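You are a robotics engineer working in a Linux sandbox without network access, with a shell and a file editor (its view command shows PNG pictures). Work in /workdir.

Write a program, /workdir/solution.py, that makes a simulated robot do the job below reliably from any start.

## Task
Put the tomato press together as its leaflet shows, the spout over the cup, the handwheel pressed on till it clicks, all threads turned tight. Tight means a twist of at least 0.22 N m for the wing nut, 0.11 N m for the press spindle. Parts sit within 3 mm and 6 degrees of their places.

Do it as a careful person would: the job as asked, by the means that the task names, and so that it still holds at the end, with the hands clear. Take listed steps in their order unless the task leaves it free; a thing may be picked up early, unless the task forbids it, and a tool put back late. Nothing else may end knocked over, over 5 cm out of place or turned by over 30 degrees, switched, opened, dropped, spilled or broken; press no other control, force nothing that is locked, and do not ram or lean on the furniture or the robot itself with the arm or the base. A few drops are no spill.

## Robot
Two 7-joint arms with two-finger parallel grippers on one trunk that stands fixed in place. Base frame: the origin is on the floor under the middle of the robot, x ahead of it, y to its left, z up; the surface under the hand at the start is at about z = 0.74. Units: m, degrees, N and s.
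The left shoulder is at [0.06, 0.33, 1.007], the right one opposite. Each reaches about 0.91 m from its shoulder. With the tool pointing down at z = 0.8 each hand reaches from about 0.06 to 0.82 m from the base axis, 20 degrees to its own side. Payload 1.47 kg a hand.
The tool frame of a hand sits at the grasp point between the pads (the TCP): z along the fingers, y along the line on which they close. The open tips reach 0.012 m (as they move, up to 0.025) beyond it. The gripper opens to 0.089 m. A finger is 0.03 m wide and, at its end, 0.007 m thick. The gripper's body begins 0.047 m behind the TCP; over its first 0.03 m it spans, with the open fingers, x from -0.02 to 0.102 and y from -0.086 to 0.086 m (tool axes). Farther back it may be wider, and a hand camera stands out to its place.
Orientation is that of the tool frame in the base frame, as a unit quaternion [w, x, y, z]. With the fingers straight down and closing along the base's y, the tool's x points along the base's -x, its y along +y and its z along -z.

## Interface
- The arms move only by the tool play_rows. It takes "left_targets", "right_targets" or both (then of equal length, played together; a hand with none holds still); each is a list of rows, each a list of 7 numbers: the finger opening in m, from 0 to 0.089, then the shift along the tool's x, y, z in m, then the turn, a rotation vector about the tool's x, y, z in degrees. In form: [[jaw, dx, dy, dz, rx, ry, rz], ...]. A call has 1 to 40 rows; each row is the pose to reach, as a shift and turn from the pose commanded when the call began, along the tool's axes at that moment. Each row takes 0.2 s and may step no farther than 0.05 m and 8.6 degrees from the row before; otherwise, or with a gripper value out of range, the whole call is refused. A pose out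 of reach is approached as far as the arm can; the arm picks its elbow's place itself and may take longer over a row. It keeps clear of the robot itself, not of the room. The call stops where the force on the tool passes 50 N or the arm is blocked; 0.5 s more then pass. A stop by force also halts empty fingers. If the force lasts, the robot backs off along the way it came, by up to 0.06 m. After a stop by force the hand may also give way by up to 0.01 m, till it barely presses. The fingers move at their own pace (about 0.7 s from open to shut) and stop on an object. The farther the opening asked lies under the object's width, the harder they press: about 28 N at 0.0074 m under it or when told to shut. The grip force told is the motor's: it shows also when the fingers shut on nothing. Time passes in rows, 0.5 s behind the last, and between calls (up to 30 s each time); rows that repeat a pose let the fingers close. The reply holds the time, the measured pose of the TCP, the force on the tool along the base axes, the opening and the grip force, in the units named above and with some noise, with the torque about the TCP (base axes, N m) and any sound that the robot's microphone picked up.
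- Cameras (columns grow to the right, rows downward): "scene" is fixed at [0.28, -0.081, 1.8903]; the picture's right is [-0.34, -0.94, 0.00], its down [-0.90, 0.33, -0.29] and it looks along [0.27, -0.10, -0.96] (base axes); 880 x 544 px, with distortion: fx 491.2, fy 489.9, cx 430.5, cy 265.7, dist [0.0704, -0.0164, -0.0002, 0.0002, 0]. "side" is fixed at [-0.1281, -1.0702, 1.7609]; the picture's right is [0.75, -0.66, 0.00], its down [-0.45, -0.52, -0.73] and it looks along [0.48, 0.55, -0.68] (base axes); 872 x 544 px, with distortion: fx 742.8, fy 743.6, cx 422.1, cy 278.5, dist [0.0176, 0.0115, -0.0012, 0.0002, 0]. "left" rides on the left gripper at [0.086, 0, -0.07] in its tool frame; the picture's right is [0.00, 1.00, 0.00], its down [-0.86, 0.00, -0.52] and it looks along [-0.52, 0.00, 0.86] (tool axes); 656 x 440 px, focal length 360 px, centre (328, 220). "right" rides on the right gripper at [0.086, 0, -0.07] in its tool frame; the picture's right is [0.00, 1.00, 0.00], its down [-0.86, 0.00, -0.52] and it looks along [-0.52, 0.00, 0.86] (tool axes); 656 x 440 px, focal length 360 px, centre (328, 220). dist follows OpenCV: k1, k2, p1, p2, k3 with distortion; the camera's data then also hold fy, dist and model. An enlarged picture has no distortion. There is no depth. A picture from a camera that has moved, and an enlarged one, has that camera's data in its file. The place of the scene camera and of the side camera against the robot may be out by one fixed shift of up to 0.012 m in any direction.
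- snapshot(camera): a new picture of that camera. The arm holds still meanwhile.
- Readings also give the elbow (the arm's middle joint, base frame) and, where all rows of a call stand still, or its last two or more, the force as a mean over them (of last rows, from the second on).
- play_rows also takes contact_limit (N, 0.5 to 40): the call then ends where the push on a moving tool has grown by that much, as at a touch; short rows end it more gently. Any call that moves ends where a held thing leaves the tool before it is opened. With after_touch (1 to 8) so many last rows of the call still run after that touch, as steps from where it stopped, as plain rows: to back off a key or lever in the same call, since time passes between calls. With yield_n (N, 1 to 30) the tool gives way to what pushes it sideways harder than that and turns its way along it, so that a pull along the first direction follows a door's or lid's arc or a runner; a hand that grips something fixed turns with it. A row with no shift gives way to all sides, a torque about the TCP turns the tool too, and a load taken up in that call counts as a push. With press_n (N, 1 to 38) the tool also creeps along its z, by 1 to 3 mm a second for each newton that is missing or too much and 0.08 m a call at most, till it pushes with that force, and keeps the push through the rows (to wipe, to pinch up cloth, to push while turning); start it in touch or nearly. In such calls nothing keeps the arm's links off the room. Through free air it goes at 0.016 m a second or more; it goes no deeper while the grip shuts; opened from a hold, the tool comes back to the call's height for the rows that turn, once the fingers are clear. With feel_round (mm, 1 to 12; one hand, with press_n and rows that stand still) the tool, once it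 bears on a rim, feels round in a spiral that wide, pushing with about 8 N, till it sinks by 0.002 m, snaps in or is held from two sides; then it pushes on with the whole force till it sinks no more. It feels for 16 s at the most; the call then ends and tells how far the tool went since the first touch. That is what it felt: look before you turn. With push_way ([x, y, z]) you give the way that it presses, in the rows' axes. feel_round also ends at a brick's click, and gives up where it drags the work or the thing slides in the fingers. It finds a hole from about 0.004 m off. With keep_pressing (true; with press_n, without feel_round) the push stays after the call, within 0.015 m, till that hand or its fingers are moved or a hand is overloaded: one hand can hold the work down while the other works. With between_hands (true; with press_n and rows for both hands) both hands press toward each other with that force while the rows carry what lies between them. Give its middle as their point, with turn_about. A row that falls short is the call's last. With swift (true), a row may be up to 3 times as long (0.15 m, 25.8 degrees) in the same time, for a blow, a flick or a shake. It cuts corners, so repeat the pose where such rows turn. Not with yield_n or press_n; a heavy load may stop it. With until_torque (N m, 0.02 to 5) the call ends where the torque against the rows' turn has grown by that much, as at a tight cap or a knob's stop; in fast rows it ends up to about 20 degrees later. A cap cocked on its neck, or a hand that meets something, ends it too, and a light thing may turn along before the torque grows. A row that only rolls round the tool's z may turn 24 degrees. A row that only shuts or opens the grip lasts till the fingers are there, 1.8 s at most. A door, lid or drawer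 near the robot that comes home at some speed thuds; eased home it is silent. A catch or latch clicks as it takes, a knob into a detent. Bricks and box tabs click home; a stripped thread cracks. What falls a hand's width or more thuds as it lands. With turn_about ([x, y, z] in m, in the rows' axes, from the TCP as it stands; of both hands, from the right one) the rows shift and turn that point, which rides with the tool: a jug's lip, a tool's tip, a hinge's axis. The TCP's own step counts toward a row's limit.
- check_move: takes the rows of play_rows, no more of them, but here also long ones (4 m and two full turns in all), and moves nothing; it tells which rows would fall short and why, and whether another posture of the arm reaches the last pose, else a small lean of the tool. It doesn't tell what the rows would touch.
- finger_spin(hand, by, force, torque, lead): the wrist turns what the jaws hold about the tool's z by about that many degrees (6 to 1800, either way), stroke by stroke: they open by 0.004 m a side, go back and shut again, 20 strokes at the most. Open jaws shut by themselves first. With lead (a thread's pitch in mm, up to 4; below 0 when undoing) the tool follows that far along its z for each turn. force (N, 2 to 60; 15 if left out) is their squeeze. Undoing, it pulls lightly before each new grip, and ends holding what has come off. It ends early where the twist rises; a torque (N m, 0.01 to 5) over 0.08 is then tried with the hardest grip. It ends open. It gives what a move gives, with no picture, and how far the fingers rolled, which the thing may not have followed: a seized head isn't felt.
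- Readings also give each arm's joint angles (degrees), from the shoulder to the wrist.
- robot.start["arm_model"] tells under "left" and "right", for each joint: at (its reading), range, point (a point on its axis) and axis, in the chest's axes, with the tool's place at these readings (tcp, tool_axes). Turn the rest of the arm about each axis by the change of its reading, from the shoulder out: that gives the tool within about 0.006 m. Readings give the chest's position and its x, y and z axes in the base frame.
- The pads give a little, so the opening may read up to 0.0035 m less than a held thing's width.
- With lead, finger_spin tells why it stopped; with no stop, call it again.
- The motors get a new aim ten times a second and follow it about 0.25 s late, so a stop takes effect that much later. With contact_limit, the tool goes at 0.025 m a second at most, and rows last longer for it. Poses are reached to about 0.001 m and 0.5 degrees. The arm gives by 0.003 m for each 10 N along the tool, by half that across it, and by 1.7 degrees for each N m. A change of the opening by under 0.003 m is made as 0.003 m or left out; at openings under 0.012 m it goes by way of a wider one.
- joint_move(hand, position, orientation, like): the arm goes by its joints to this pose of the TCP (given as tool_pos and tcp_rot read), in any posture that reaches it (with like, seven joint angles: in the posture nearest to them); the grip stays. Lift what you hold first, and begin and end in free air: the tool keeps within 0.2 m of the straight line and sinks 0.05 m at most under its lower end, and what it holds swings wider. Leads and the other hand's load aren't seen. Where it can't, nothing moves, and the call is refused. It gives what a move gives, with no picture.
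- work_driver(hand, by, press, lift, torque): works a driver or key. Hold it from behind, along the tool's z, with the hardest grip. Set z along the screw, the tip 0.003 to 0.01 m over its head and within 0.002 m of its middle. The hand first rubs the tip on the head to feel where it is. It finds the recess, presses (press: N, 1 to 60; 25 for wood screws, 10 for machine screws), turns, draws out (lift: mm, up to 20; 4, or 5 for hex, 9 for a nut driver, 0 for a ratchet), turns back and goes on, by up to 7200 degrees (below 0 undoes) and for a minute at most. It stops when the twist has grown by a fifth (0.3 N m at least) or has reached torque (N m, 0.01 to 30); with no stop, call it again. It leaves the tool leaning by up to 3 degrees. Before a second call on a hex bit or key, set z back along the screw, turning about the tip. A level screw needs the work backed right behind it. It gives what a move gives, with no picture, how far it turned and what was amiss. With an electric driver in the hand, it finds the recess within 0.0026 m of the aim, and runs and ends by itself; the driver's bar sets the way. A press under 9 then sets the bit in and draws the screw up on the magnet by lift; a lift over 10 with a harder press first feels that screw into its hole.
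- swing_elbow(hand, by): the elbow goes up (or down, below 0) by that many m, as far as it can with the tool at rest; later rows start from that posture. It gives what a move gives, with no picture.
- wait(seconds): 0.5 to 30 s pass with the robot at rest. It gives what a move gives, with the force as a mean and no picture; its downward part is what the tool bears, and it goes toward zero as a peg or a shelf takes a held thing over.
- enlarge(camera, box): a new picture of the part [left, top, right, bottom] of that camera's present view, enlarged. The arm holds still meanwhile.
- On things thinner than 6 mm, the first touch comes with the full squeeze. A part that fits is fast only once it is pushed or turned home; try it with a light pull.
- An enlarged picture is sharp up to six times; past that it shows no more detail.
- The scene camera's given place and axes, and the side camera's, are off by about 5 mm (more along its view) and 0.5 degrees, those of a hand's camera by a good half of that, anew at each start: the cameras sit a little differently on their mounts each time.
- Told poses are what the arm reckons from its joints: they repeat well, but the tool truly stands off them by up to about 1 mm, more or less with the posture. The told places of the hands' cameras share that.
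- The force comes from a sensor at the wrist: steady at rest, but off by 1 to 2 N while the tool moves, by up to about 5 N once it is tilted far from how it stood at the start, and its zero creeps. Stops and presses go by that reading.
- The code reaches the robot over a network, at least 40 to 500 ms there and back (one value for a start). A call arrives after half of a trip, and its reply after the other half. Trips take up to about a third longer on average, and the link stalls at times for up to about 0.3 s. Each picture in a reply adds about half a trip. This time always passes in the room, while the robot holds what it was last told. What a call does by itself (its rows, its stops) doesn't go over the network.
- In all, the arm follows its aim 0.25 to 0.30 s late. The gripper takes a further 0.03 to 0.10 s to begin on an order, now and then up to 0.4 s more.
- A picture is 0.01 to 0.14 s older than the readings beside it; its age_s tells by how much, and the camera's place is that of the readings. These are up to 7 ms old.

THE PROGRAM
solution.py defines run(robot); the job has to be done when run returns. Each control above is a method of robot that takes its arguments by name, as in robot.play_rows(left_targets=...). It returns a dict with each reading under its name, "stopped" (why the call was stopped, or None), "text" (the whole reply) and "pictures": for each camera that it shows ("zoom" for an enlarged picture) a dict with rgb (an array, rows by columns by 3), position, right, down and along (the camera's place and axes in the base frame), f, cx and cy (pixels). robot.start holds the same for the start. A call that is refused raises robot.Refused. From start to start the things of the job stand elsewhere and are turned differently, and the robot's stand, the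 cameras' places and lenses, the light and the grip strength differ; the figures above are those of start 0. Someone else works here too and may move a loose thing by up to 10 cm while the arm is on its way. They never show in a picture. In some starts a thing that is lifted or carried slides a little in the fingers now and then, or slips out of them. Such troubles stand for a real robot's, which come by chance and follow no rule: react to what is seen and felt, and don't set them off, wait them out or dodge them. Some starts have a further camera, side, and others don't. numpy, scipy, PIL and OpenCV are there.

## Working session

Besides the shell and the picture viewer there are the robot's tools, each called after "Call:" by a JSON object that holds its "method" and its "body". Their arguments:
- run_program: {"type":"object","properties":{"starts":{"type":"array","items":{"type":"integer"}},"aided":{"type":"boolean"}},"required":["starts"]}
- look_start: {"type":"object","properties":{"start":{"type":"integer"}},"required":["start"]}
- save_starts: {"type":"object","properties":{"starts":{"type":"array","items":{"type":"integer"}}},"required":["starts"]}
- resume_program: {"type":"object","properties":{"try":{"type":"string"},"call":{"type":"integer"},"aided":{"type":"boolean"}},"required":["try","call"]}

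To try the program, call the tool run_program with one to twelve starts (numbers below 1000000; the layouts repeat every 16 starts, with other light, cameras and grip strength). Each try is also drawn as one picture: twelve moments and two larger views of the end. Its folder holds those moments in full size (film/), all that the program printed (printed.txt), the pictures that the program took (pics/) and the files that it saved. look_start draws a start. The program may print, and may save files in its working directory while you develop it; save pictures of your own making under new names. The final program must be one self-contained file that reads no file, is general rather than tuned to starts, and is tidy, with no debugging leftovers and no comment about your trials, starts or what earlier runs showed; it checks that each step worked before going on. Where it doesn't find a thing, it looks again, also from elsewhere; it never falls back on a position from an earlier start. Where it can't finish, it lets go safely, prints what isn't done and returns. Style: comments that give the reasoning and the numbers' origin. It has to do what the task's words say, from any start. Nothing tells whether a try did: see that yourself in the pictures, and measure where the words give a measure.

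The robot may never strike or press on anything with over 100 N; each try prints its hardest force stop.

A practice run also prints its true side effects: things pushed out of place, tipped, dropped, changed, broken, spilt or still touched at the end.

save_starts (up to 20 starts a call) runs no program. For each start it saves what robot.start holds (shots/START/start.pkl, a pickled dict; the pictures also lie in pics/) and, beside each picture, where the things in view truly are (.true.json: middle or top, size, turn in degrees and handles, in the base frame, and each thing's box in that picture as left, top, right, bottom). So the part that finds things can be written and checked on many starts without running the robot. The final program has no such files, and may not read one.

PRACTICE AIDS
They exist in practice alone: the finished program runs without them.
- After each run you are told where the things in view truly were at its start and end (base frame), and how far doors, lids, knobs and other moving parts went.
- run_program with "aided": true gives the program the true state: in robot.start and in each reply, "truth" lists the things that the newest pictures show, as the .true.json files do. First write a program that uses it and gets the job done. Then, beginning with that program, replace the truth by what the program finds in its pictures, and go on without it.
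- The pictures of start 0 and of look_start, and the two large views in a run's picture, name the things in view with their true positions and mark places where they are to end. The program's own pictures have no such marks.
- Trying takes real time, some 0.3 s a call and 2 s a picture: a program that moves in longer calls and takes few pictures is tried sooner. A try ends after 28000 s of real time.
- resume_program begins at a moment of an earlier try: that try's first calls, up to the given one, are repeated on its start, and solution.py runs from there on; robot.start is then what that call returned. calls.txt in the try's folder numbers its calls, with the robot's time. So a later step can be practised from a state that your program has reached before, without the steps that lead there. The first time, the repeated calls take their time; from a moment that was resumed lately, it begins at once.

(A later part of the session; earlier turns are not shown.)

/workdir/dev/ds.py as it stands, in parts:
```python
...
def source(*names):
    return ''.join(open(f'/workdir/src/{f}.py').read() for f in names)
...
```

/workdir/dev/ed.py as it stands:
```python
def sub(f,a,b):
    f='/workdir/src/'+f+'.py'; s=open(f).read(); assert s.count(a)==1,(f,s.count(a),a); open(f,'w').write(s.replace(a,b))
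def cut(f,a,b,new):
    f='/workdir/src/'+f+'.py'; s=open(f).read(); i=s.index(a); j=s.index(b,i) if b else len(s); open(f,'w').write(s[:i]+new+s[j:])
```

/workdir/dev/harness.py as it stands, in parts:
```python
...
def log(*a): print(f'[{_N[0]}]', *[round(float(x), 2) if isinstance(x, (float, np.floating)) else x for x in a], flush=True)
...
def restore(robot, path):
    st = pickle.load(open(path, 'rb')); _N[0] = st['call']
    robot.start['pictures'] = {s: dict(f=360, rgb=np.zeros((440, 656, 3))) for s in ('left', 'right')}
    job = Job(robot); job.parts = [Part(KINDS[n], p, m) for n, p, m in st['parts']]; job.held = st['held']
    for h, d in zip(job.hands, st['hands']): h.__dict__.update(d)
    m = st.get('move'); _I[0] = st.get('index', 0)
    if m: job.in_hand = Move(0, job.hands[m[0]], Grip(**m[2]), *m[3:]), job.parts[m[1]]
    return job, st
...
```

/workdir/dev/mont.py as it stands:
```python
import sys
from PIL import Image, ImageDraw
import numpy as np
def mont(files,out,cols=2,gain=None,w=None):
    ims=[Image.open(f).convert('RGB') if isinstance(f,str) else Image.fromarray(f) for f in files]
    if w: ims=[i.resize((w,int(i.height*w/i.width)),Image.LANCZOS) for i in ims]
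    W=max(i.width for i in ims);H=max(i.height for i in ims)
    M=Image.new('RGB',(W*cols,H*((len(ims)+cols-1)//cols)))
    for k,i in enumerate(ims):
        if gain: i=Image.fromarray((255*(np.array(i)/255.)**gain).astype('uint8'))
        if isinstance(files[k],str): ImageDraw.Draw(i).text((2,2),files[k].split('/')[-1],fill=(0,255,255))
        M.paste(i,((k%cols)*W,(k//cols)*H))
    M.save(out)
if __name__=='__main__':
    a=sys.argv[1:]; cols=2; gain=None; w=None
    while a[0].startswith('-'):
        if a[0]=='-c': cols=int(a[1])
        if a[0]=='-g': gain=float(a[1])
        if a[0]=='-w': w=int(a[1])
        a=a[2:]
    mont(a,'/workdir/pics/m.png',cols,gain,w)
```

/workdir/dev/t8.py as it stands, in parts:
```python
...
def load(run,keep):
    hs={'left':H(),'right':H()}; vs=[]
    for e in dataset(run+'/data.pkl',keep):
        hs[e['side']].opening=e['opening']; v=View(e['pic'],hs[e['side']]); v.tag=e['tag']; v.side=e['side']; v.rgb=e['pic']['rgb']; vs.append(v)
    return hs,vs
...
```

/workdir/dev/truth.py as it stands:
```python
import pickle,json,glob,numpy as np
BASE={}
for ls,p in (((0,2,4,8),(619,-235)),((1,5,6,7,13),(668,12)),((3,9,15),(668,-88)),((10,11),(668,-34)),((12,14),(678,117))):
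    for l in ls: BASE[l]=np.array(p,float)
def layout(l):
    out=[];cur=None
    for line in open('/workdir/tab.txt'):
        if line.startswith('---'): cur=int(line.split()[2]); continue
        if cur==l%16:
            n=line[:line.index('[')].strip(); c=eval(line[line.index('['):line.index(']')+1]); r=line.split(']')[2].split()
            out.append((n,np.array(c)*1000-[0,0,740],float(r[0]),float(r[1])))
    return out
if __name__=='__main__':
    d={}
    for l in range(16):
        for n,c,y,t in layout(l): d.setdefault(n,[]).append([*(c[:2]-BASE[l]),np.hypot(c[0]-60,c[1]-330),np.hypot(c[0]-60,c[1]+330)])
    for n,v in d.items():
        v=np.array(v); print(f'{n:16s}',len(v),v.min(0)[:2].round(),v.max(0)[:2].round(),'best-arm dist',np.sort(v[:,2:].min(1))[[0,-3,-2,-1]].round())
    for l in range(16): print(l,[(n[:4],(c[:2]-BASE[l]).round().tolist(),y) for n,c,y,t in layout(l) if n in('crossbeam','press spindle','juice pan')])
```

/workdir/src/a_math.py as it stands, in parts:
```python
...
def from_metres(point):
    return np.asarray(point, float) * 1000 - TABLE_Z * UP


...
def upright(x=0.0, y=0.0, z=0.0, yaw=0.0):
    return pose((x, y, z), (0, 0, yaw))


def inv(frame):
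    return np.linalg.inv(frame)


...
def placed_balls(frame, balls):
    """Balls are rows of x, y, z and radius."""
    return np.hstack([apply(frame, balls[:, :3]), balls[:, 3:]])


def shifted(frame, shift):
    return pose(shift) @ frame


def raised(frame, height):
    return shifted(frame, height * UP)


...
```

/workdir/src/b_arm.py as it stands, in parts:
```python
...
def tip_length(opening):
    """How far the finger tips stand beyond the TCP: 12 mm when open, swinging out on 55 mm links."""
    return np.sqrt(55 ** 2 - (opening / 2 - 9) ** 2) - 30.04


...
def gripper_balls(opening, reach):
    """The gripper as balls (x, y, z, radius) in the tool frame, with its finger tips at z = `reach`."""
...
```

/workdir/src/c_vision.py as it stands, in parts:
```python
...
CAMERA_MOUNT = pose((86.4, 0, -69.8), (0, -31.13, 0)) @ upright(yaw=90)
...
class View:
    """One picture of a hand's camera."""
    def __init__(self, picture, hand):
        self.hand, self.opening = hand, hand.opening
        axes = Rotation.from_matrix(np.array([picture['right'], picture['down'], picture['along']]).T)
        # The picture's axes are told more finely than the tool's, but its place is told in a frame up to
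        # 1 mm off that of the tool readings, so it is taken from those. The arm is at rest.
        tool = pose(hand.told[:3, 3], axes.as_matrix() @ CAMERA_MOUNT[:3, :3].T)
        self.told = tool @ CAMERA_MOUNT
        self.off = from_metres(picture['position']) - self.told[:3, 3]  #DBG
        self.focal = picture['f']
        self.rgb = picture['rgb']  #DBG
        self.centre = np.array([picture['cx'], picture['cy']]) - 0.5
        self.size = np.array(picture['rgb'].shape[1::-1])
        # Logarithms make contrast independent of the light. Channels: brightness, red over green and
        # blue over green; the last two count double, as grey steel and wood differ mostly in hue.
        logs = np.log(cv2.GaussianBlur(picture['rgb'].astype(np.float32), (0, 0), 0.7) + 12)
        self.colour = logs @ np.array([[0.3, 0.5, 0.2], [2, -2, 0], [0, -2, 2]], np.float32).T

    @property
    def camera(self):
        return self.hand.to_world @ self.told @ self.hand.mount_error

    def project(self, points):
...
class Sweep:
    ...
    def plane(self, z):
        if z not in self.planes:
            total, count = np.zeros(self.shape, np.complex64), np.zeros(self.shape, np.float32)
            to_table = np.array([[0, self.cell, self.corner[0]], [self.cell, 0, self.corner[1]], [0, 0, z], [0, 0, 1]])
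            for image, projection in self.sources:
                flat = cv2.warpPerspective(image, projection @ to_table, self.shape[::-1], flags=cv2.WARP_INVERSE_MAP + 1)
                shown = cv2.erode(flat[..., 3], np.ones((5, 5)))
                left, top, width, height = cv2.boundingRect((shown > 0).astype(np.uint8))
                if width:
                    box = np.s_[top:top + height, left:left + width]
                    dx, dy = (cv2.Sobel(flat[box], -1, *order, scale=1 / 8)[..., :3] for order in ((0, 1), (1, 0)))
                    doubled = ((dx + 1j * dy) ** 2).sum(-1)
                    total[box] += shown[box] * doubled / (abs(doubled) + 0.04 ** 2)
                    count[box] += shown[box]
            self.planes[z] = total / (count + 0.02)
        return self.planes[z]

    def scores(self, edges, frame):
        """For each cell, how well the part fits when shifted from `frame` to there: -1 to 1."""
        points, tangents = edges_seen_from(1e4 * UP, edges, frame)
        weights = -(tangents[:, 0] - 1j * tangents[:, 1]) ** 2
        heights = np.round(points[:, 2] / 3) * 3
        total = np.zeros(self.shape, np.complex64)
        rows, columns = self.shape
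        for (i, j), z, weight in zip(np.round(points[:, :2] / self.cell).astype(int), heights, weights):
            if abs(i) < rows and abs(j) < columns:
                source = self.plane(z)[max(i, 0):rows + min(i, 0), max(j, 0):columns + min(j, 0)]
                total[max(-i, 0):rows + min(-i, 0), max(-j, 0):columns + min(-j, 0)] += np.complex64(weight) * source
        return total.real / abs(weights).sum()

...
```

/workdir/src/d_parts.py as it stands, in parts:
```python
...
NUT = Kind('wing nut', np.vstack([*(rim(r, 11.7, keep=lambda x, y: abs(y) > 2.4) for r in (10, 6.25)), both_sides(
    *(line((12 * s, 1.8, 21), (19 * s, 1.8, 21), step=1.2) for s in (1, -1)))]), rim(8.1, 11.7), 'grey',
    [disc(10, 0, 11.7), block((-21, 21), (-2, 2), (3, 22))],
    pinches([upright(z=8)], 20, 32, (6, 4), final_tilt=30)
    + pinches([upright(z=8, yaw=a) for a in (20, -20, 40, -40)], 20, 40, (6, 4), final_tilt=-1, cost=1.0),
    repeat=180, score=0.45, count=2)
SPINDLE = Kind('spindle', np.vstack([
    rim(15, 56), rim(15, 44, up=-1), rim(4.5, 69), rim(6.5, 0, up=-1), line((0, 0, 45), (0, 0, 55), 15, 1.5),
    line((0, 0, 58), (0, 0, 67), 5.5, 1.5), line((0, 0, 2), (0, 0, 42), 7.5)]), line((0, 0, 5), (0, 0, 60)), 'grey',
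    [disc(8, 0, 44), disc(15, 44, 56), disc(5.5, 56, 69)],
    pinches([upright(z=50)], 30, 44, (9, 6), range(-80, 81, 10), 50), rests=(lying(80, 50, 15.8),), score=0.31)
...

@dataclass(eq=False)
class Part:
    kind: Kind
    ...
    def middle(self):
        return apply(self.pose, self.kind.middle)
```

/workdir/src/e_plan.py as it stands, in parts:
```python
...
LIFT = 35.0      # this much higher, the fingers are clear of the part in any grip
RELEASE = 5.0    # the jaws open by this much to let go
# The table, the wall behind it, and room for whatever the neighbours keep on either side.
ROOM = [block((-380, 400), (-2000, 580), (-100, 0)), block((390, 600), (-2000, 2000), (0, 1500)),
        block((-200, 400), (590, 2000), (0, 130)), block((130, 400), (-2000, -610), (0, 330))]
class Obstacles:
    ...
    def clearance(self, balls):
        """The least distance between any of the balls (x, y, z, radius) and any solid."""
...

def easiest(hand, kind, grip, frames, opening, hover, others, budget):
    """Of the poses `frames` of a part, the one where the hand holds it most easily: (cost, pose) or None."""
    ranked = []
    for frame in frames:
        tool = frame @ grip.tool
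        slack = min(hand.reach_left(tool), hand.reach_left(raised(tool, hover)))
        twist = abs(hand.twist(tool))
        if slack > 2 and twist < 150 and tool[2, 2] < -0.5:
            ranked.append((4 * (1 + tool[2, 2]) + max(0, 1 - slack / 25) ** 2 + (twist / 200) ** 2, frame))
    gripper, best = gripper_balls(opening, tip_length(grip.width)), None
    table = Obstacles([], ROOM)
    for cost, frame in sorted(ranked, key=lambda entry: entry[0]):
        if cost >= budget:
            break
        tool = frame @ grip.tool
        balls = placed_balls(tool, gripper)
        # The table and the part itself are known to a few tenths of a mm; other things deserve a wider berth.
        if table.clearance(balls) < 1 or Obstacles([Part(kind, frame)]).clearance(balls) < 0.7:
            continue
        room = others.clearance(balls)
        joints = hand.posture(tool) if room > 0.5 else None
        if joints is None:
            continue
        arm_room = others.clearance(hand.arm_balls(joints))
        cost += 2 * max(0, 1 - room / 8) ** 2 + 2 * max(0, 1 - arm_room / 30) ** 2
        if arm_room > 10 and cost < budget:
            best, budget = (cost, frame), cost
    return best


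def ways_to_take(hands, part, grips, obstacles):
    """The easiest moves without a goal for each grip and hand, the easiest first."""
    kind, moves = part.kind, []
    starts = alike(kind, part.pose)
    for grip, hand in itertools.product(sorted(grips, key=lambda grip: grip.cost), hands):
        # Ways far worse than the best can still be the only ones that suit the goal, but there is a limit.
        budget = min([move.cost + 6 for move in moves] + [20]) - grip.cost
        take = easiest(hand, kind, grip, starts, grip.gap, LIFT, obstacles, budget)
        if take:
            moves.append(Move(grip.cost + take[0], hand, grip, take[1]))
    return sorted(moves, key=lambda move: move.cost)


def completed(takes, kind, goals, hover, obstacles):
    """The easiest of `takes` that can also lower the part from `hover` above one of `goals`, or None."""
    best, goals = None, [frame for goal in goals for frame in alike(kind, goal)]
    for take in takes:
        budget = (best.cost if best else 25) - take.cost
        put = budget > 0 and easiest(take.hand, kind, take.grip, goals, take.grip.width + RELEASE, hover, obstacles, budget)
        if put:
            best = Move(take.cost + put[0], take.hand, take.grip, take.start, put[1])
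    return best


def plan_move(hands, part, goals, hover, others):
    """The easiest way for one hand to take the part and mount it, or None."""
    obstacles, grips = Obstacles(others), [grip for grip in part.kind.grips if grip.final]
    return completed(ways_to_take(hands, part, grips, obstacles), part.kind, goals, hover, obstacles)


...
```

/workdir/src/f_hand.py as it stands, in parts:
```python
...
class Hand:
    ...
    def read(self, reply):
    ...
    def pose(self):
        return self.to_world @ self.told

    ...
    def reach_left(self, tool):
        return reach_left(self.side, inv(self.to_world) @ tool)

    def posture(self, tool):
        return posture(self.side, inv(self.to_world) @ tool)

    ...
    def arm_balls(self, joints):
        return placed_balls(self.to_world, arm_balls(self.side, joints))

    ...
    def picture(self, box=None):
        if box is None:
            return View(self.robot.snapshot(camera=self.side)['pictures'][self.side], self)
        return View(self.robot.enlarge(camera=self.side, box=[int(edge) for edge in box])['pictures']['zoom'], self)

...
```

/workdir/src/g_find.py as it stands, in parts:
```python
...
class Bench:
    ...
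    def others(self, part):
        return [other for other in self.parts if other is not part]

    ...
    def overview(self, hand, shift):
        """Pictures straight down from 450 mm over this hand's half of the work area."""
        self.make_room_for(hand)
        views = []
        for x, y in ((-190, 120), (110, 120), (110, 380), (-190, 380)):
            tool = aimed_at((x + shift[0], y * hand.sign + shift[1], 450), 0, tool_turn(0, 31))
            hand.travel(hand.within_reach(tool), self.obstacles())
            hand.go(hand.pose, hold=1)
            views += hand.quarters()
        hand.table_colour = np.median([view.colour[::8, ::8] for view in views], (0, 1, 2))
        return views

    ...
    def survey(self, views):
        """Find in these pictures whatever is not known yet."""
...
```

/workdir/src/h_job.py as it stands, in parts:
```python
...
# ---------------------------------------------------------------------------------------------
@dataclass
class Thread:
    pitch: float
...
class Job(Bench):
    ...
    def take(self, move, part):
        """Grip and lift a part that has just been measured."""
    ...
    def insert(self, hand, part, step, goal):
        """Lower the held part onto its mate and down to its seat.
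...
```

```bash
cd /workdir; cat dev/mem.py dev/t6.py dev/ds.py; ls runs/022_start33 | head -20; ls runs/022_start33/pics | head -5; cat runs/022_start33/pics/$(ls runs/022_start33/pics | grep json | sed -n 20p); python3 -c "
import json;print(json.dumps(json.load(open('shots/0/pics/000_scene.true.json')))[:1500])"
```

```text
import sys; sys.path.insert(0,'/workdir/dev')
from off import *
import resource
def mem(tag): print(tag, 'peak MB', resource.getrusage(resource.RUSAGE_SELF).ru_maxrss // 1024, 'cpu %.0f' % time.process_time(), flush=True)
mem('import')
job, st = load_state(sys.argv[1], 0)
views = run_views(sys.argv[1], job, 0, 93)[-32 - 6:]
views = [v for v in run_views(sys.argv[1], job, 0, 93) if v.camera[2, 3] > 0 and abs(v.focal - v.hand.focal / 0.54) < 15 and v.camera[2, 2] < -0.99] if 0 else overview_views(sys.argv[1], job)
mem(f'{len(views)} views')
job.parts = job.parts[:1]
job.survey(views); mem('survey')
import sys; sys.path.insert(0,'/workdir/dev')
from ds import *
exec(source('a_math','b_arm','c_vision','d_parts','e_plan','f_hand','g_find','h_job'))
log=lambda *a:0
K={'juice cup':CUP,'seed sieve':SIEVE,'juice pan':PAN,'drain tray':TRAY,'press basket':BASKET,'pressing plate':PLATE,'thrust pad':PAD,'spacer tube':TUBE,'crossbeam':BEAM,'washer':WASHER,'wing nut':NUT,'press spindle':SPINDLE,'handwheel':WHEEL}
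class R: start=pickle.load(open('/workdir/shots/0/start.pkl','rb'))
def world(l):
    B=TR.BASE[l]-([8,0] if l in(12,14) else 0); hs=[Hand(R,'left'),Hand(R,'right')]
    for h in hs: h.to_world=upright(*-B)
    P=[Part(BASE,np.eye(4)),Part(LEAFLET,upright(*{0:(164,88,0,1.6),2:(165,96),6:(182,91),9:(171,102,0,-2),1:(164,114,0,3.5),3:(168,76),7:(174,129),12:(172,90)}.get(l,(175,115))))]
    for n,c,y,t in TR.layout(l):
        k=K[n]; x,yy=c[:2]-B; F=upright(x,yy)@k.rests[0]
        if k is PAN: F=upright(x,yy,0,y+90)@upright(12.5)
        if k is BEAM: F=upright(x,yy,0,y+90)
        if k is NUT: F=upright(x,yy,0,y)
        if k is SPINDLE: F=upright(x,yy,0,y-90)@upright(15)@k.rests[0]
        if k is PAD and t: F=upright(x,yy,0,-113)@k.rests[1]
        P.append(Part(k,F))
        if k is WASHER: ry=y+90
    m=np.mean([p.pose[:3,3] for p in P if p.kind is WASHER],0); P.append(Part(RACK,upright(m[0],m[1],0,ry)@upright(54.5)))
    return hs,P
def d(m):
    t=m.start@m.grip.tool; return '%s%.1f/t%d'%(m.hand.side[0],m.cost,180-lean_of(t))
for l in map(int,sys.argv[2:] if __name__=="__main__" else []):
    hs,P=world(l); t=time.time(); o=f'{l}:'
    for s in STEPS:
        k=s.kind; g=upright(*s.place); e=s.entry-s.drop+10
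        p=[p for p in P if p.kind is k and not p.mounted][0]; oth=[q for q in P if q is not p]; t1=time.time()
        if sys.argv[1]=='all' or k.name[:4] in sys.argv[1]:
            gs=[raised(g,s.drop)@upright(yaw=a) for a in (range(0,180,15) if k is NUT else [0])]
            m=plan_move(hs,p,gs,e,oth); o+=' '+k.name[:4]+':'
            if m is None:
                m=k is BEAM and plan_drag(hs,p,gs,e,oth) or plan_stopover(hs,p,gs,e,oth)
                if m is None: o+='NOSTOP'
                else:
                    o+=d(m)+('[y%d r%d %s]'%(m.grip.tool[1,3],np.degrees(np.arcsin(m.grip.tool[2,1])),m.drag) if k is BEAM else '')+'>'; p.pose=m.goal; m=plan_move(hs,p,gs,e,oth)
            o+=d(m) if m else 'NONE'
        p.pose=g; p.mounted=True
        if time.time()-t1>4: o+='(%ds)'%(time.time()-t1)
    print(o,flush=True)
import sys,glob,pickle,time,os
sys.path.insert(0,'/workdir/dev')
from mont import mont
import truth as TR
import numpy as np
np.set_printoptions(precision=2,suppress=True,linewidth=200)
def source(*names):
    return ''.join(open(f'/workdir/src/{f}.py').read() for f in names)
def dataset(path,keep=lambda t:True):
    import cv2
    d=pickle.load(open(path,'rb')); out=[]
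    for e in d['data']:
        if keep(e['tag']): e['pic']['rgb']=cv2.imdecode(e['pic']['rgb'],1); out.append(e)
    return out
calls.txt
film
film.png
log.txt
pics
printed.txt
s0098_cup_look.jpg
s0102_cup_low.jpg
s0113_cup_held.jpg
s0116_cup_held.jpg
s0125_cup_done.jpg
s0128_sieve_look.jpg
s0132_sieve_low.jpg
s0143_sieve_held.jpg
s0147_sieve_held.jpg
s0156_sieve_done.jpg
s0159_pan_look.jpg
s0163_pan_low.jpg
s0174_pan_held.jpg
s0177_pan_held.jpg
000_left.json
000_left.png
000_right.json
000_right.png
000_scene.json
{"position": [0.7796, 0.3943, 1.1892], "right": [0.0008, -1.0, 0.0008], "down": [-1.0, -0.0008, 0.0014], "along": [-0.0014, -0.0007, -1.0], "f": 667.4, "cx": 607.8, "cy": 407.7, "age_s": 0.028}{"time_s": 0.0, "things": [{"name": "juice cup", "centre": [0.377, -0.172, 0.77], "size": [0.056, 0.055, 0.06], "yaw": -100.0, "tilt": 0, "foot_top_z": [0.74, 0.8], "box": [442, 337, 468, 364]}, {"name": "seed sieve", "centre": [0.334, -0.008, 0.75], "size": [0.058, 0.057, 0.021], "yaw": 148.0, "tilt": 0, "foot_top_z": [0.74, 0.761], "box": [377, 382, 404, 410]}, {"name": "juice pan", "centre": [0.668, 0.023, 0.751], "size": [0.216, 0.175, 0.022], "yaw": -88.0, "tilt": 0, "foot_top_z": [0.74, 0.762], "box": [289, 228, 378, 290]}, {"name": "drain tray", "centre": [0.533, 0.236, 0.749], "size": [0.112, 0.112, 0.018], "yaw": 77.0, "tilt": 0, "foot_top_z": [0.74, 0.758], "box": [233, 325, 286, 375]}, {"name": "press basket", "centre": [0.52, -0.435, 0.776], "size": [0.103, 0.103, 0.072], "yaw": -90.0, "tilt": 0, "foot_top_z": [0.74, 0.812], "box": [514, 228, 565, 280]}, {"name": "pressing plate", "centre": [0.637, -0.428, 0.781], "size": [0.094, 0.094, 0.083], "yaw": -88.0, "tilt": 0, "foot_top_z": [0.74, 0.823], "box": [495, 199, 534, 235]}, {"name": "thrust pad", "centre":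 [0.423, -0.369, 0.749], "size": [0.026, 0.026, 0.018], "yaw": -40.0, "tilt": 0, "foot_top_z": [0.74, 0.758], "box": [520, 299, 532, 311]}, {"name": "spacer tube", "centre": [0.561, -0.547, 0.814], "size": [0.018, 0.017, 0.104], "yaw": -90.0, "tilt": 0, "foot_top_z": [0.762, 0.866], "box": [570, 206, 592, 230]}, {"name": "washer", "centre": [0.491, -0.547, 0.772], "size": [0.025, 0.024, 0.002], "yaw": -90.0, "
```

```bash
cd /workdir/dev; cat > p.py <<'EOF'
from ed import *
# memory
sub('c_vision', """        self.rgb = picture['rgb']  #DBG
        self.centre = np.array([picture['cx'], picture['cy']]) - 0.5
        self.size = np.array(picture['rgb'].shape[1::-1])
        # Logarithms make contrast independent of the light. Channels: brightness, red over green and
        # blue over green; the last two count double, as grey steel and wood differ mostly in hue.
        logs = np.log(cv2.GaussianBlur(picture['rgb'].astype(np.float32), (0, 0), 0.7) + 12)
        self.colour = logs @ np.array([[0.3, 0.5, 0.2], [2, -2, 0], [0, -2, 2]], np.float32).T
""", """        self.rgb = picture['rgb']
        self.centre = np.array([picture['cx'], picture['cy']]) - 0.5
        self.size = np.array(self.rgb.shape[1::-1])

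    @property
    @functools.lru_cache(8)
    def colour(self):
        \"\"\"Logarithms make contrast independent of the light. Channels: brightness, red over green and
        blue over green; the last two count double, as grey steel and wood differ mostly in hue.\"\"\"
        logs = np.log(cv2.GaussianBlur(self.rgb.astype(np.float32), (0, 0), 0.7) + 12)
        return logs @ np.array([[0.3, 0.5, 0.2], [2, -2, 0], [0, -2, 2]], np.float32).T
""")
sub('c_vision', """            self.planes[z] = total / (count + 0.02)
""", """            mean = 127 * total / (count + 0.02)
            self.planes[z] = np.round([mean.real, mean.imag]).astype(np.int8)
""")
cut('c_vision', "        total = np.zeros(self.shape, np.complex64)\n        rows", None, '''        total = np.zeros(self.shape, np.float32)
        rows, columns = self.shape
        for (i, j), z, weight in zip(np.round(points[:, :2] / self.cell).astype(int), heights, weights):
            if abs(i) < rows and abs(j) < columns:
                real, imaginary = self.plane(z)[:, max(i, 0):rows + min(i, 0), max(j, 0):columns + min(j, 0)]
                total[max(-i, 0):rows + min(-i, 0), max(-j, 0):columns + min(-j, 0)] += cv2.addWeighted(
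                    real, weight.real, imaginary, -weight.imag, 0, dtype=cv2.CV_32F)
        return total / float(127 * abs(weights).sum())

    def peaks(self, edges, frames, count, apart):
        """The best (score, pose) pairs over all the window and all of `frames`, at least `apart` mm apart."""
        best, which, found = np.full(self.shape, -1, np.float32), np.zeros(self.shape, int), []
        for index, frame in enumerate(frames):
            scores = self.scores(edges, frame)
            which[scores > best] = index
            np.maximum(best, scores, out=best)
        for _ in range(count):
            i, j = np.unravel_index(best.argmax(), best.shape)
            place = (*(self.corner + self.cell * np.array([i, j])), 0)
            found.append((best[i, j], shifted(frames[which[i, j]], place)))
            cv2.circle(best, (int(j), int(i)), int(apart / self.cell), -1, -1)
        return found


''')
sub('g_find', "np.median([view.colour[::8, ::8] for view in views], (0, 1, 2))", "np.median([view.colour[::8, ::8].copy() for view in views], (0, 1, 2))")
EOF
python3 p.py
cat > off.py <<'EOF'
"""Offline access to a run's pictures as Views."""
import sys; sys.path.insert(0,'/workdir/dev')
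from ds import *
import json, resource
exec(source('a_math','b_arm','c_vision','d_parts','e_plan','f_hand','g_find','h_job'))
RESUME=None; LAST=99
exec(open('/workdir/dev/harness.py').read())
shot=lambda *a:0
class R:
    start=pickle.load(open('/workdir/shots/0/start.pkl','rb')); Refused=RuntimeError
def load_state(run, n): return restore(R, f'/workdir/runs/{run}/state_{n}.pkl')
def pic(run, n):
    f=sorted(glob.glob(f'/workdir/runs/{run}/pics/{n:03d}_*.png'))[0]
    p=json.load(open(f[:-3]+'json')); p['rgb']=cv2.imread(f)[...,::-1].copy(); return p
def view_of(run, n, hand, opening=89.):
    p=pic(run,n)
    ax=np.array([p['right'],p['down'],p['along']]).T
    hand.told=pose(from_metres(p['position']),Rotation.from_matrix(ax).as_matrix())@inv(CAMERA_MOUNT); hand.opening=opening
    return View(p,hand)
def mem(tag): print(tag,'peak MB',resource.getrusage(resource.RUSAGE_SELF).ru_maxrss//1024,'cpu %.0f'%time.process_time(),flush=True)
EOF
ls ../runs/022_start40/pics | grep png | head -60 | tr '\n' ' '; grep -n enlarge ../runs/022_start40/calls.txt | head -50 | awk '{print $1}' | tr '\n' ' '
```

```text
000_left.png 000_right.png 000_scene.png 000_side.png 009_left.png 013_zoom.png 017_zoom.png 021_zoom.png 025_zoom.png 029_zoom.png 033_zoom.png 037_zoom.png 038_zoom.png 039_zoom.png 040_zoom.png 044_zoom.png 045_zoom.png 046_zoom.png 047_zoom.png 051_zoom.png 052_zoom.png 053_zoom.png 054_zoom.png 058_zoom.png 059_zoom.png 060_zoom.png 061_zoom.png 068_zoom.png 072_zoom.png 076_zoom.png 080_zoom.png 084_zoom.png 088_zoom.png 093_zoom.png 094_zoom.png 095_zoom.png 096_zoom.png 099_zoom.png 100_zoom.png 102_zoom.png 103_zoom.png 106_zoom.png 107_zoom.png 108_zoom.png 109_zoom.png 113_zoom.png 114_zoom.png 115_zoom.png 116_zoom.png 120_zoom.png 124_zoom.png 137_zoom.png 141_zoom.png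 151_zoom.png 154_zoom.png 159_zoom.png 171_zoom.png 174_zoom.png 184_zoom.png 188_zoom.png 10:10 13:13 16:16 19:19 22:22 25:25 28:28 29:29 30:30 31:31 34:34 35:35 36:36 37:37 40:40 41:41 42:42 43:43 46:46 47:47 48:48 49:49 54:54 57:57 60:60 63:63 66:66 69:69 72:72 73:73 74:74 75:75 78:78 79:79 80:80 81:81 84:84 85:85 86:86 87:87 90:90 91:91 92:92 93:93 96:96 100:100 111:111 114:114 123:123 126:126 
```

```bash
cd /workdir/dev; cat >> off.py <<'EOF'
def pic_numbers(run):
    """call number -> picture file number"""
    calls=[int(l.split()[0]) for l in open(f'/workdir/runs/{run}/calls.txt') if l.split()[-1] in('enlarge','snapshot')]
    nums=sorted(int(os.path.basename(f).split('_')[0]) for f in glob.glob(f'/workdir/runs/{run}/pics/*.png'))
    nums=[n for n in nums if n]
    return dict(zip(calls[len(calls)-len(nums):],nums))
def survey_views(run, job):
    m=pic_numbers(run); c=sorted(m); quart=[x for x in c if x<95 and (x+1 in m or x-1 in m)]
    return [view_of(run,m[x],job.hands[i>=16]) for i,x in enumerate(quart[:32])]
EOF
cat > mem.py <<'EOF'
from off import *
mem('import')
job, st = load_state(sys.argv[1], 0)
views=survey_views(sys.argv[1],job); mem(f'{len(views)} views')
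old=job.parts; job.parts=job.parts[:1]
job.survey(views); mem('survey')
print([(p.kind.name,p.middle[:2].round().tolist()) for p in old])
EOF
python3 mem.py 022_start40 | cut -c1-900; grep score ../runs/022_start40/log.txt | head -20
```

```text
import peak MB 93 cpu 1
32 views peak MB 119 cpu 1
[93]     leaflet score 0.94 at [178. 100.  56.] free 122 grey
[93]     rack score 0.87 at [ -85. -365.   74.] free 249 grey
[93]     pan score 0.84 at [ 45. 260.  12.] free 111 grey
[93]     tray score 0.83 at [-126.  462.   18.] free 183 grey
[93]     basket score 0.96 at [-220. -179.   72.] free 141 grey
[93]     handwheel score 0.74 at [ 281. -228.   17.] free 115 grey
[93]     plate score 0.81 at [  86. -246.   44.] free 100 red
[93]     crossbeam score 0.90 at [120.  22.  16.] free 48 red
[93]     cup score 0.93 at [-252.    6.   60.] free 110 grey
[93]     sieve score 0.91 at [-175.  208.   21.] free 126 grey
[93]     tube score 0.90 at [ -12. -338.  126.] free 2 grey
[93]     tube score 0.90 at [ -12. -338.  126.] free -2 grey
[93]     tube score 0.84 at [ -69. -338.  126.] free 2 grey
[93]     washer score 0.94 at [-140. -391.   33.] free 2 grey
[93]     washer score 0.94 at [-140. -391.   33.] free -0 grey
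[93]     washer score 0.91 at [-140. -338.   33.] free 2 grey
[93]     pad score 0.94 at [  -2. -470.   12.] free 54 yellow
[93]     spindle score 0.57 at [ 164. -380.   13.] free 107 grey
[93]     wing nut score 0.84 at [  64. -378.   16.] free 49 grey
[93]     wing nut score 0.84 at [  64. -378.   16.] free -2 grey
[93]     wing nut score 0.79 at [-241. -436.   16.] free 60 grey
[93] survey [('base', [0.0, 0.0], 0), ('leaflet', [176.0, 101.0], 1), ('rack', [-85.0, -366.0], 0), ('pan', [45.0, 261.0], 0), ('tray', [-126.0, 462.0], 0), ('basket', [-220.0, -179.0], 0), ('handwheel', [281.0, -227.0], 0), ('plate', [86.0, -247.0], 0), ('crossbeam', [120.0, 23.0], 10), ('cup', [-252.0, 7.0], 0), ('sieve', [-175.0, 207.0], 0), ('tube', [-13.0, -338.0], 0), ('tube', [-70.0, -338.0], 0), ('washer', [-140.0, -392.0], 0), ('washer', [-140.0, -338.0], 0), ('pad', [-3.0, -470.0], 0), ('spindle', [163.0, -379.0], 167), ('wing nut', [64.0, -378.0], 55), ('wing nut', [-241.0, -437.0], 90)]
survey peak MB 312 cpu 29
[('base', [0.0, 0.0]), ('leaflet', [176.0, 102.0]), ('rack', [-85.0, -365.0]), ('pan', [45.0, 262.0]), ('tray', [-126.0, 463.0]), ('basket', [-220.0, -179.0]), ('handwheel', [281.0, -226.0]), ('plate', [86.0, -246.0]), ('crossbeam', [120.0, 24.0]), ('cup', [-253.0, 8.0]), ('sieve', [-175.0, 208.0]), ('tube', [-13.0, -338.0]), ('tube', [-69.0, -336.0]), ('washer', [-140.0, -392.0]), ('washer', [-140.0, -338.0]), ('pad', [-3.0, -470.0]), ('spindle', [163.0, -378.0]), ('wing nut', [-241.0, -437.0]), ('wing nut', [64.0, -377.0])]
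[93]     leaflet score 0.94 at [178. 102.  56.] free 122 grey
[93]     rack score 0.88 at [ -85. -365.   74.] free 249 grey
[93]     pan score 0.84 at [ 45. 262.  12.] free 111 grey
[93]     tray score 0.85 at [-125.  462.   18.] free 182 grey
[93]     basket score 0.95 at [-220. -179.   72.] free 140 grey
[93]     handwheel score 0.73 at [ 281. -226.   17.] free 115 grey
[93]     plate score 0.80 at [  86. -246.   44.] free 100 red
[93]     crossbeam score 0.92 at [120.  25.  16.] free 48 red
[93]     cup score 0.94 at [-252.    8.   60.] free 110 grey
[93]     sieve score 0.93 at [-175.  209.   21.] free 127 grey
[93]     tube score 0.91 at [ -12. -338.  126.] free 2 grey
[93]     tube score 0.91 at [ -12. -338.  126.] free -2 grey
[93]     tube score 0.85 at [ -69. -336.  126.] free 2 grey
[93]     washer score 0.96 at [-140. -391.   33.] free 2 grey
[93]     washer score 0.96 at [-140. -391.   33.] free -0 grey
[93]     washer score 0.93 at [-140. -338.   33.] free 2 grey
[93]     pad score 0.93 at [  -2. -470.   12.] free 54 yellow
[93]     spindle score 0.58 at [ 164. -379.   13.] free 106 grey
[93]     wing nut score 0.82 at [-241. -436.   16.] free 60 grey
[93]     wing nut score 0.82 at [-241. -436.   16.] free -2 grey
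```

```bash
cd /workdir/dev; cat > p.py <<'EOF'
from ed import *
cut('e_plan', "def easiest(", "def ways_to_take(", '''def easiest(hand, kind, grip, frames, opening, hover, others, budget, spin=0):
    """Of the poses `frames` of a part, the one where the hand holds it most easily, and can also
    turn it by `spin` either way: (cost, pose) or None."""
    ranked = []
    for frame in frames:
        tools = [frame @ upright(yaw=angle) @ grip.tool for angle in sorted({0, spin, -spin}, key=abs)]
        if tools[0][2, 2] < -0.5:
            slack = min(hand.reach_left(raised(tool, height)) for tool in tools for height in (0, hover))
            twist = max(abs(hand.twist(tool)) for tool in tools)
            if slack > 2 and twist < 150:
                ranked.append((4 * (1 + tools[0][2, 2]) + max(0, 1 - slack / 25) ** 2 + (twist / 200) ** 2, frame, tools))
    gripper, best = gripper_balls(opening, tip_length(grip.width)), None
    table = Obstacles([], ROOM)
    for cost, frame, tools in sorted(ranked, key=lambda entry: entry[0]):
        if cost >= budget:
            break
        balls = placed_balls(tools[0], gripper)
        # The table and the part itself are known to a few tenths of a mm; other things deserve a wider berth.
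        if table.clearance(balls) < 1 or Obstacles([Part(kind, frame)]).clearance(balls) < 0.7:
            continue
        balls = np.vstack([placed_balls(tool, gripper) for tool in tools])
        postures = [hand.posture(tool) for tool in tools] if others.clearance(balls) > 0.5 else [None]
        if any(joints is None for joints in postures):
            continue
        arm_room = min(others.clearance(hand.arm_balls(joints)) for joints in postures)
        cost += 2 * max(0, 1 - arm_room / 30) ** 2
        if arm_room > 10 and cost < budget:
            # The way in and out is straight up, and the pan and the beam overhang what lies beside the press.
            room = others.clearance(np.vstack([balls + (0, 0, height, 0) for height in range(0, 130, 10)]))
            cost += 2 * max(0, 1 - room / 8) ** 2
            if room > 0.5 and cost < budget:
                best, budget = (cost, frame), cost
    return best


''')
sub('e_plan', "def completed(takes, kind, goals, hover, obstacles):", "def completed(takes, kind, goals, hover, obstacles, spin=0):")
sub('e_plan', "        put = budget > 0 and easiest(take.hand, kind, take.grip, goals, take.grip.width + RELEASE, hover, obstacles, budget)\n",
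 "        put = budget > 0 and easiest(take.hand, kind, take.grip, goals, take.grip.width + RELEASE, hover, obstacles,\n                                     budget, spin)\n")
sub('e_plan', "    return completed(ways_to_take(hands, part, grips, obstacles), part.kind, goals, hover, obstacles)",
 "    spin = FIRST_TURN if part.kind in (NUT, SPINDLE) else 0\n    return completed(ways_to_take(hands, part, grips, obstacles), part.kind, goals, hover, obstacles, spin)")
sub('e_plan', "RELEASE = 5.0    # the jaws open by this much to let go\n", "RELEASE = 5.0    # the jaws open by this much to let go\nFIRST_TURN = 15  # a threaded part has to be turned at least this far either way of its goal before it is let go\n")
sub('d_parts', "@dataclass\nclass Kind:", "@dataclass(eq=False)\nclass Kind:")
EOF
python3 p.py; cd ..; (time python3 dev/t6.py cros,wing,spin 0 1 2 3 4 5 6 7) > /tmp/a.txt 2>&1 & cd /workdir; (time python3 dev/t6.py cros,wing,spin 8 9 10 11 12 13 14 15) > /tmp/b.txt 2>&1; wait; cat /tmp/a.txt /tmp/b.txt
```

```text
0: cros:r1.7/t9[y97 r0 (120, 0)]>r0.6/t0(5s) wing:r2.4/t30 wing:r3.9/t39>r0.0/t0 spin:r3.4/t40
1: cros:l4.6/t20[y-90 r0 (170, 0)]>l1.2/t9 wing:l0.2/t0 wing:r5.0/t50>r0.1/t0 spin:r3.7/t39
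2: cros:r1.8/t9 wing:r0.0/t0 wing:r0.9/t0 spin:r3.5/t30
3: cros:r4.2/t22[y-90 r10 (170, -30)]>r0.5/t0 wing:r1.0/t9 wing:r0.2/t0 spin:r3.6/t40
4: cros:r1.6/t0[y95 r0 (170, 45)]>r0.5/t0 wing:r0.2/t0 wing:r0.5/t0 spin:r3.4/t40
5: cros:l4.3/t14[y-98 r-9 (170, 45)]>l1.0/t9 wing:r1.6/t20 wing:r1.5/t20 spin:r7.0/t14>r3.2/t40
6: cros:l2.7/t4[y-95 r-4 (120, 30)]>l1.0/t9 wing:l0.0/t0 wing:r0.2/t0 spin:r5.0/t0>r3.2/t40
7: cros:l5.4/t22[y-90 r-9 (240, 45)]>l1.0/t9 wing:r1.7/t20 wing:r0.1/t0 spin:r3.3/t40

real	0m30.974s
user	0m29.401s
sys	0m1.152s
8: cros:r1.1/t0[y95 r0 (120, -15)]>r0.4/t0(4s) wing:r0.1/t0 wing:r0.2/t0 spin:r6.1/t14>r3.2/t40
9: cros:r3.2/t9[y-87 r0 (170, 0)]>r0.3/t0 wing:r0.9/t10 wing:r0.0/t0 spin:r3.3/t40
10: cros:l5.2/t30[y-94 r-4 (170, 15)]>l1.7/t20 wing:r1.3/t9 wing:r0.0/t0 spin:r3.5/t30
11: cros:r4.5/t30[y-94 r5 (170, -15)]>r1.1/t10 wing:r1.3/t9 wing:r0.2/t0 spin:r3.6/t39
12: cros:l4.4/t40[y-98 r-4 (240, 15)]>l0.3/t0 wing:r0.3/t0>l0.0/t0 wing:r0.9/t9 spin:r3.4/t40
13: cros:l5.6/t22[y-90 r-9 (240, 45)]>l1.0/t9 wing:r1.6/t19 wing:r0.1/t0 spin:l3.6/t40
14: cros:l1.4/t4[y-95 r-4 (170, 45)]>l0.2/t0 wing:r0.3/t0>l0.0/t0 wing:r0.8/t9 spin:r4.6/t30
15: cros:r1.5/t4[y-95 r5 (170, -30)]>r0.2/t0 wing:r0.8/t9 wing:r4.1/t40>r0.0/t0 spin:r3.5/t40

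real	0m28.355s
user	0m26.982s
sys	0m0.927s
```

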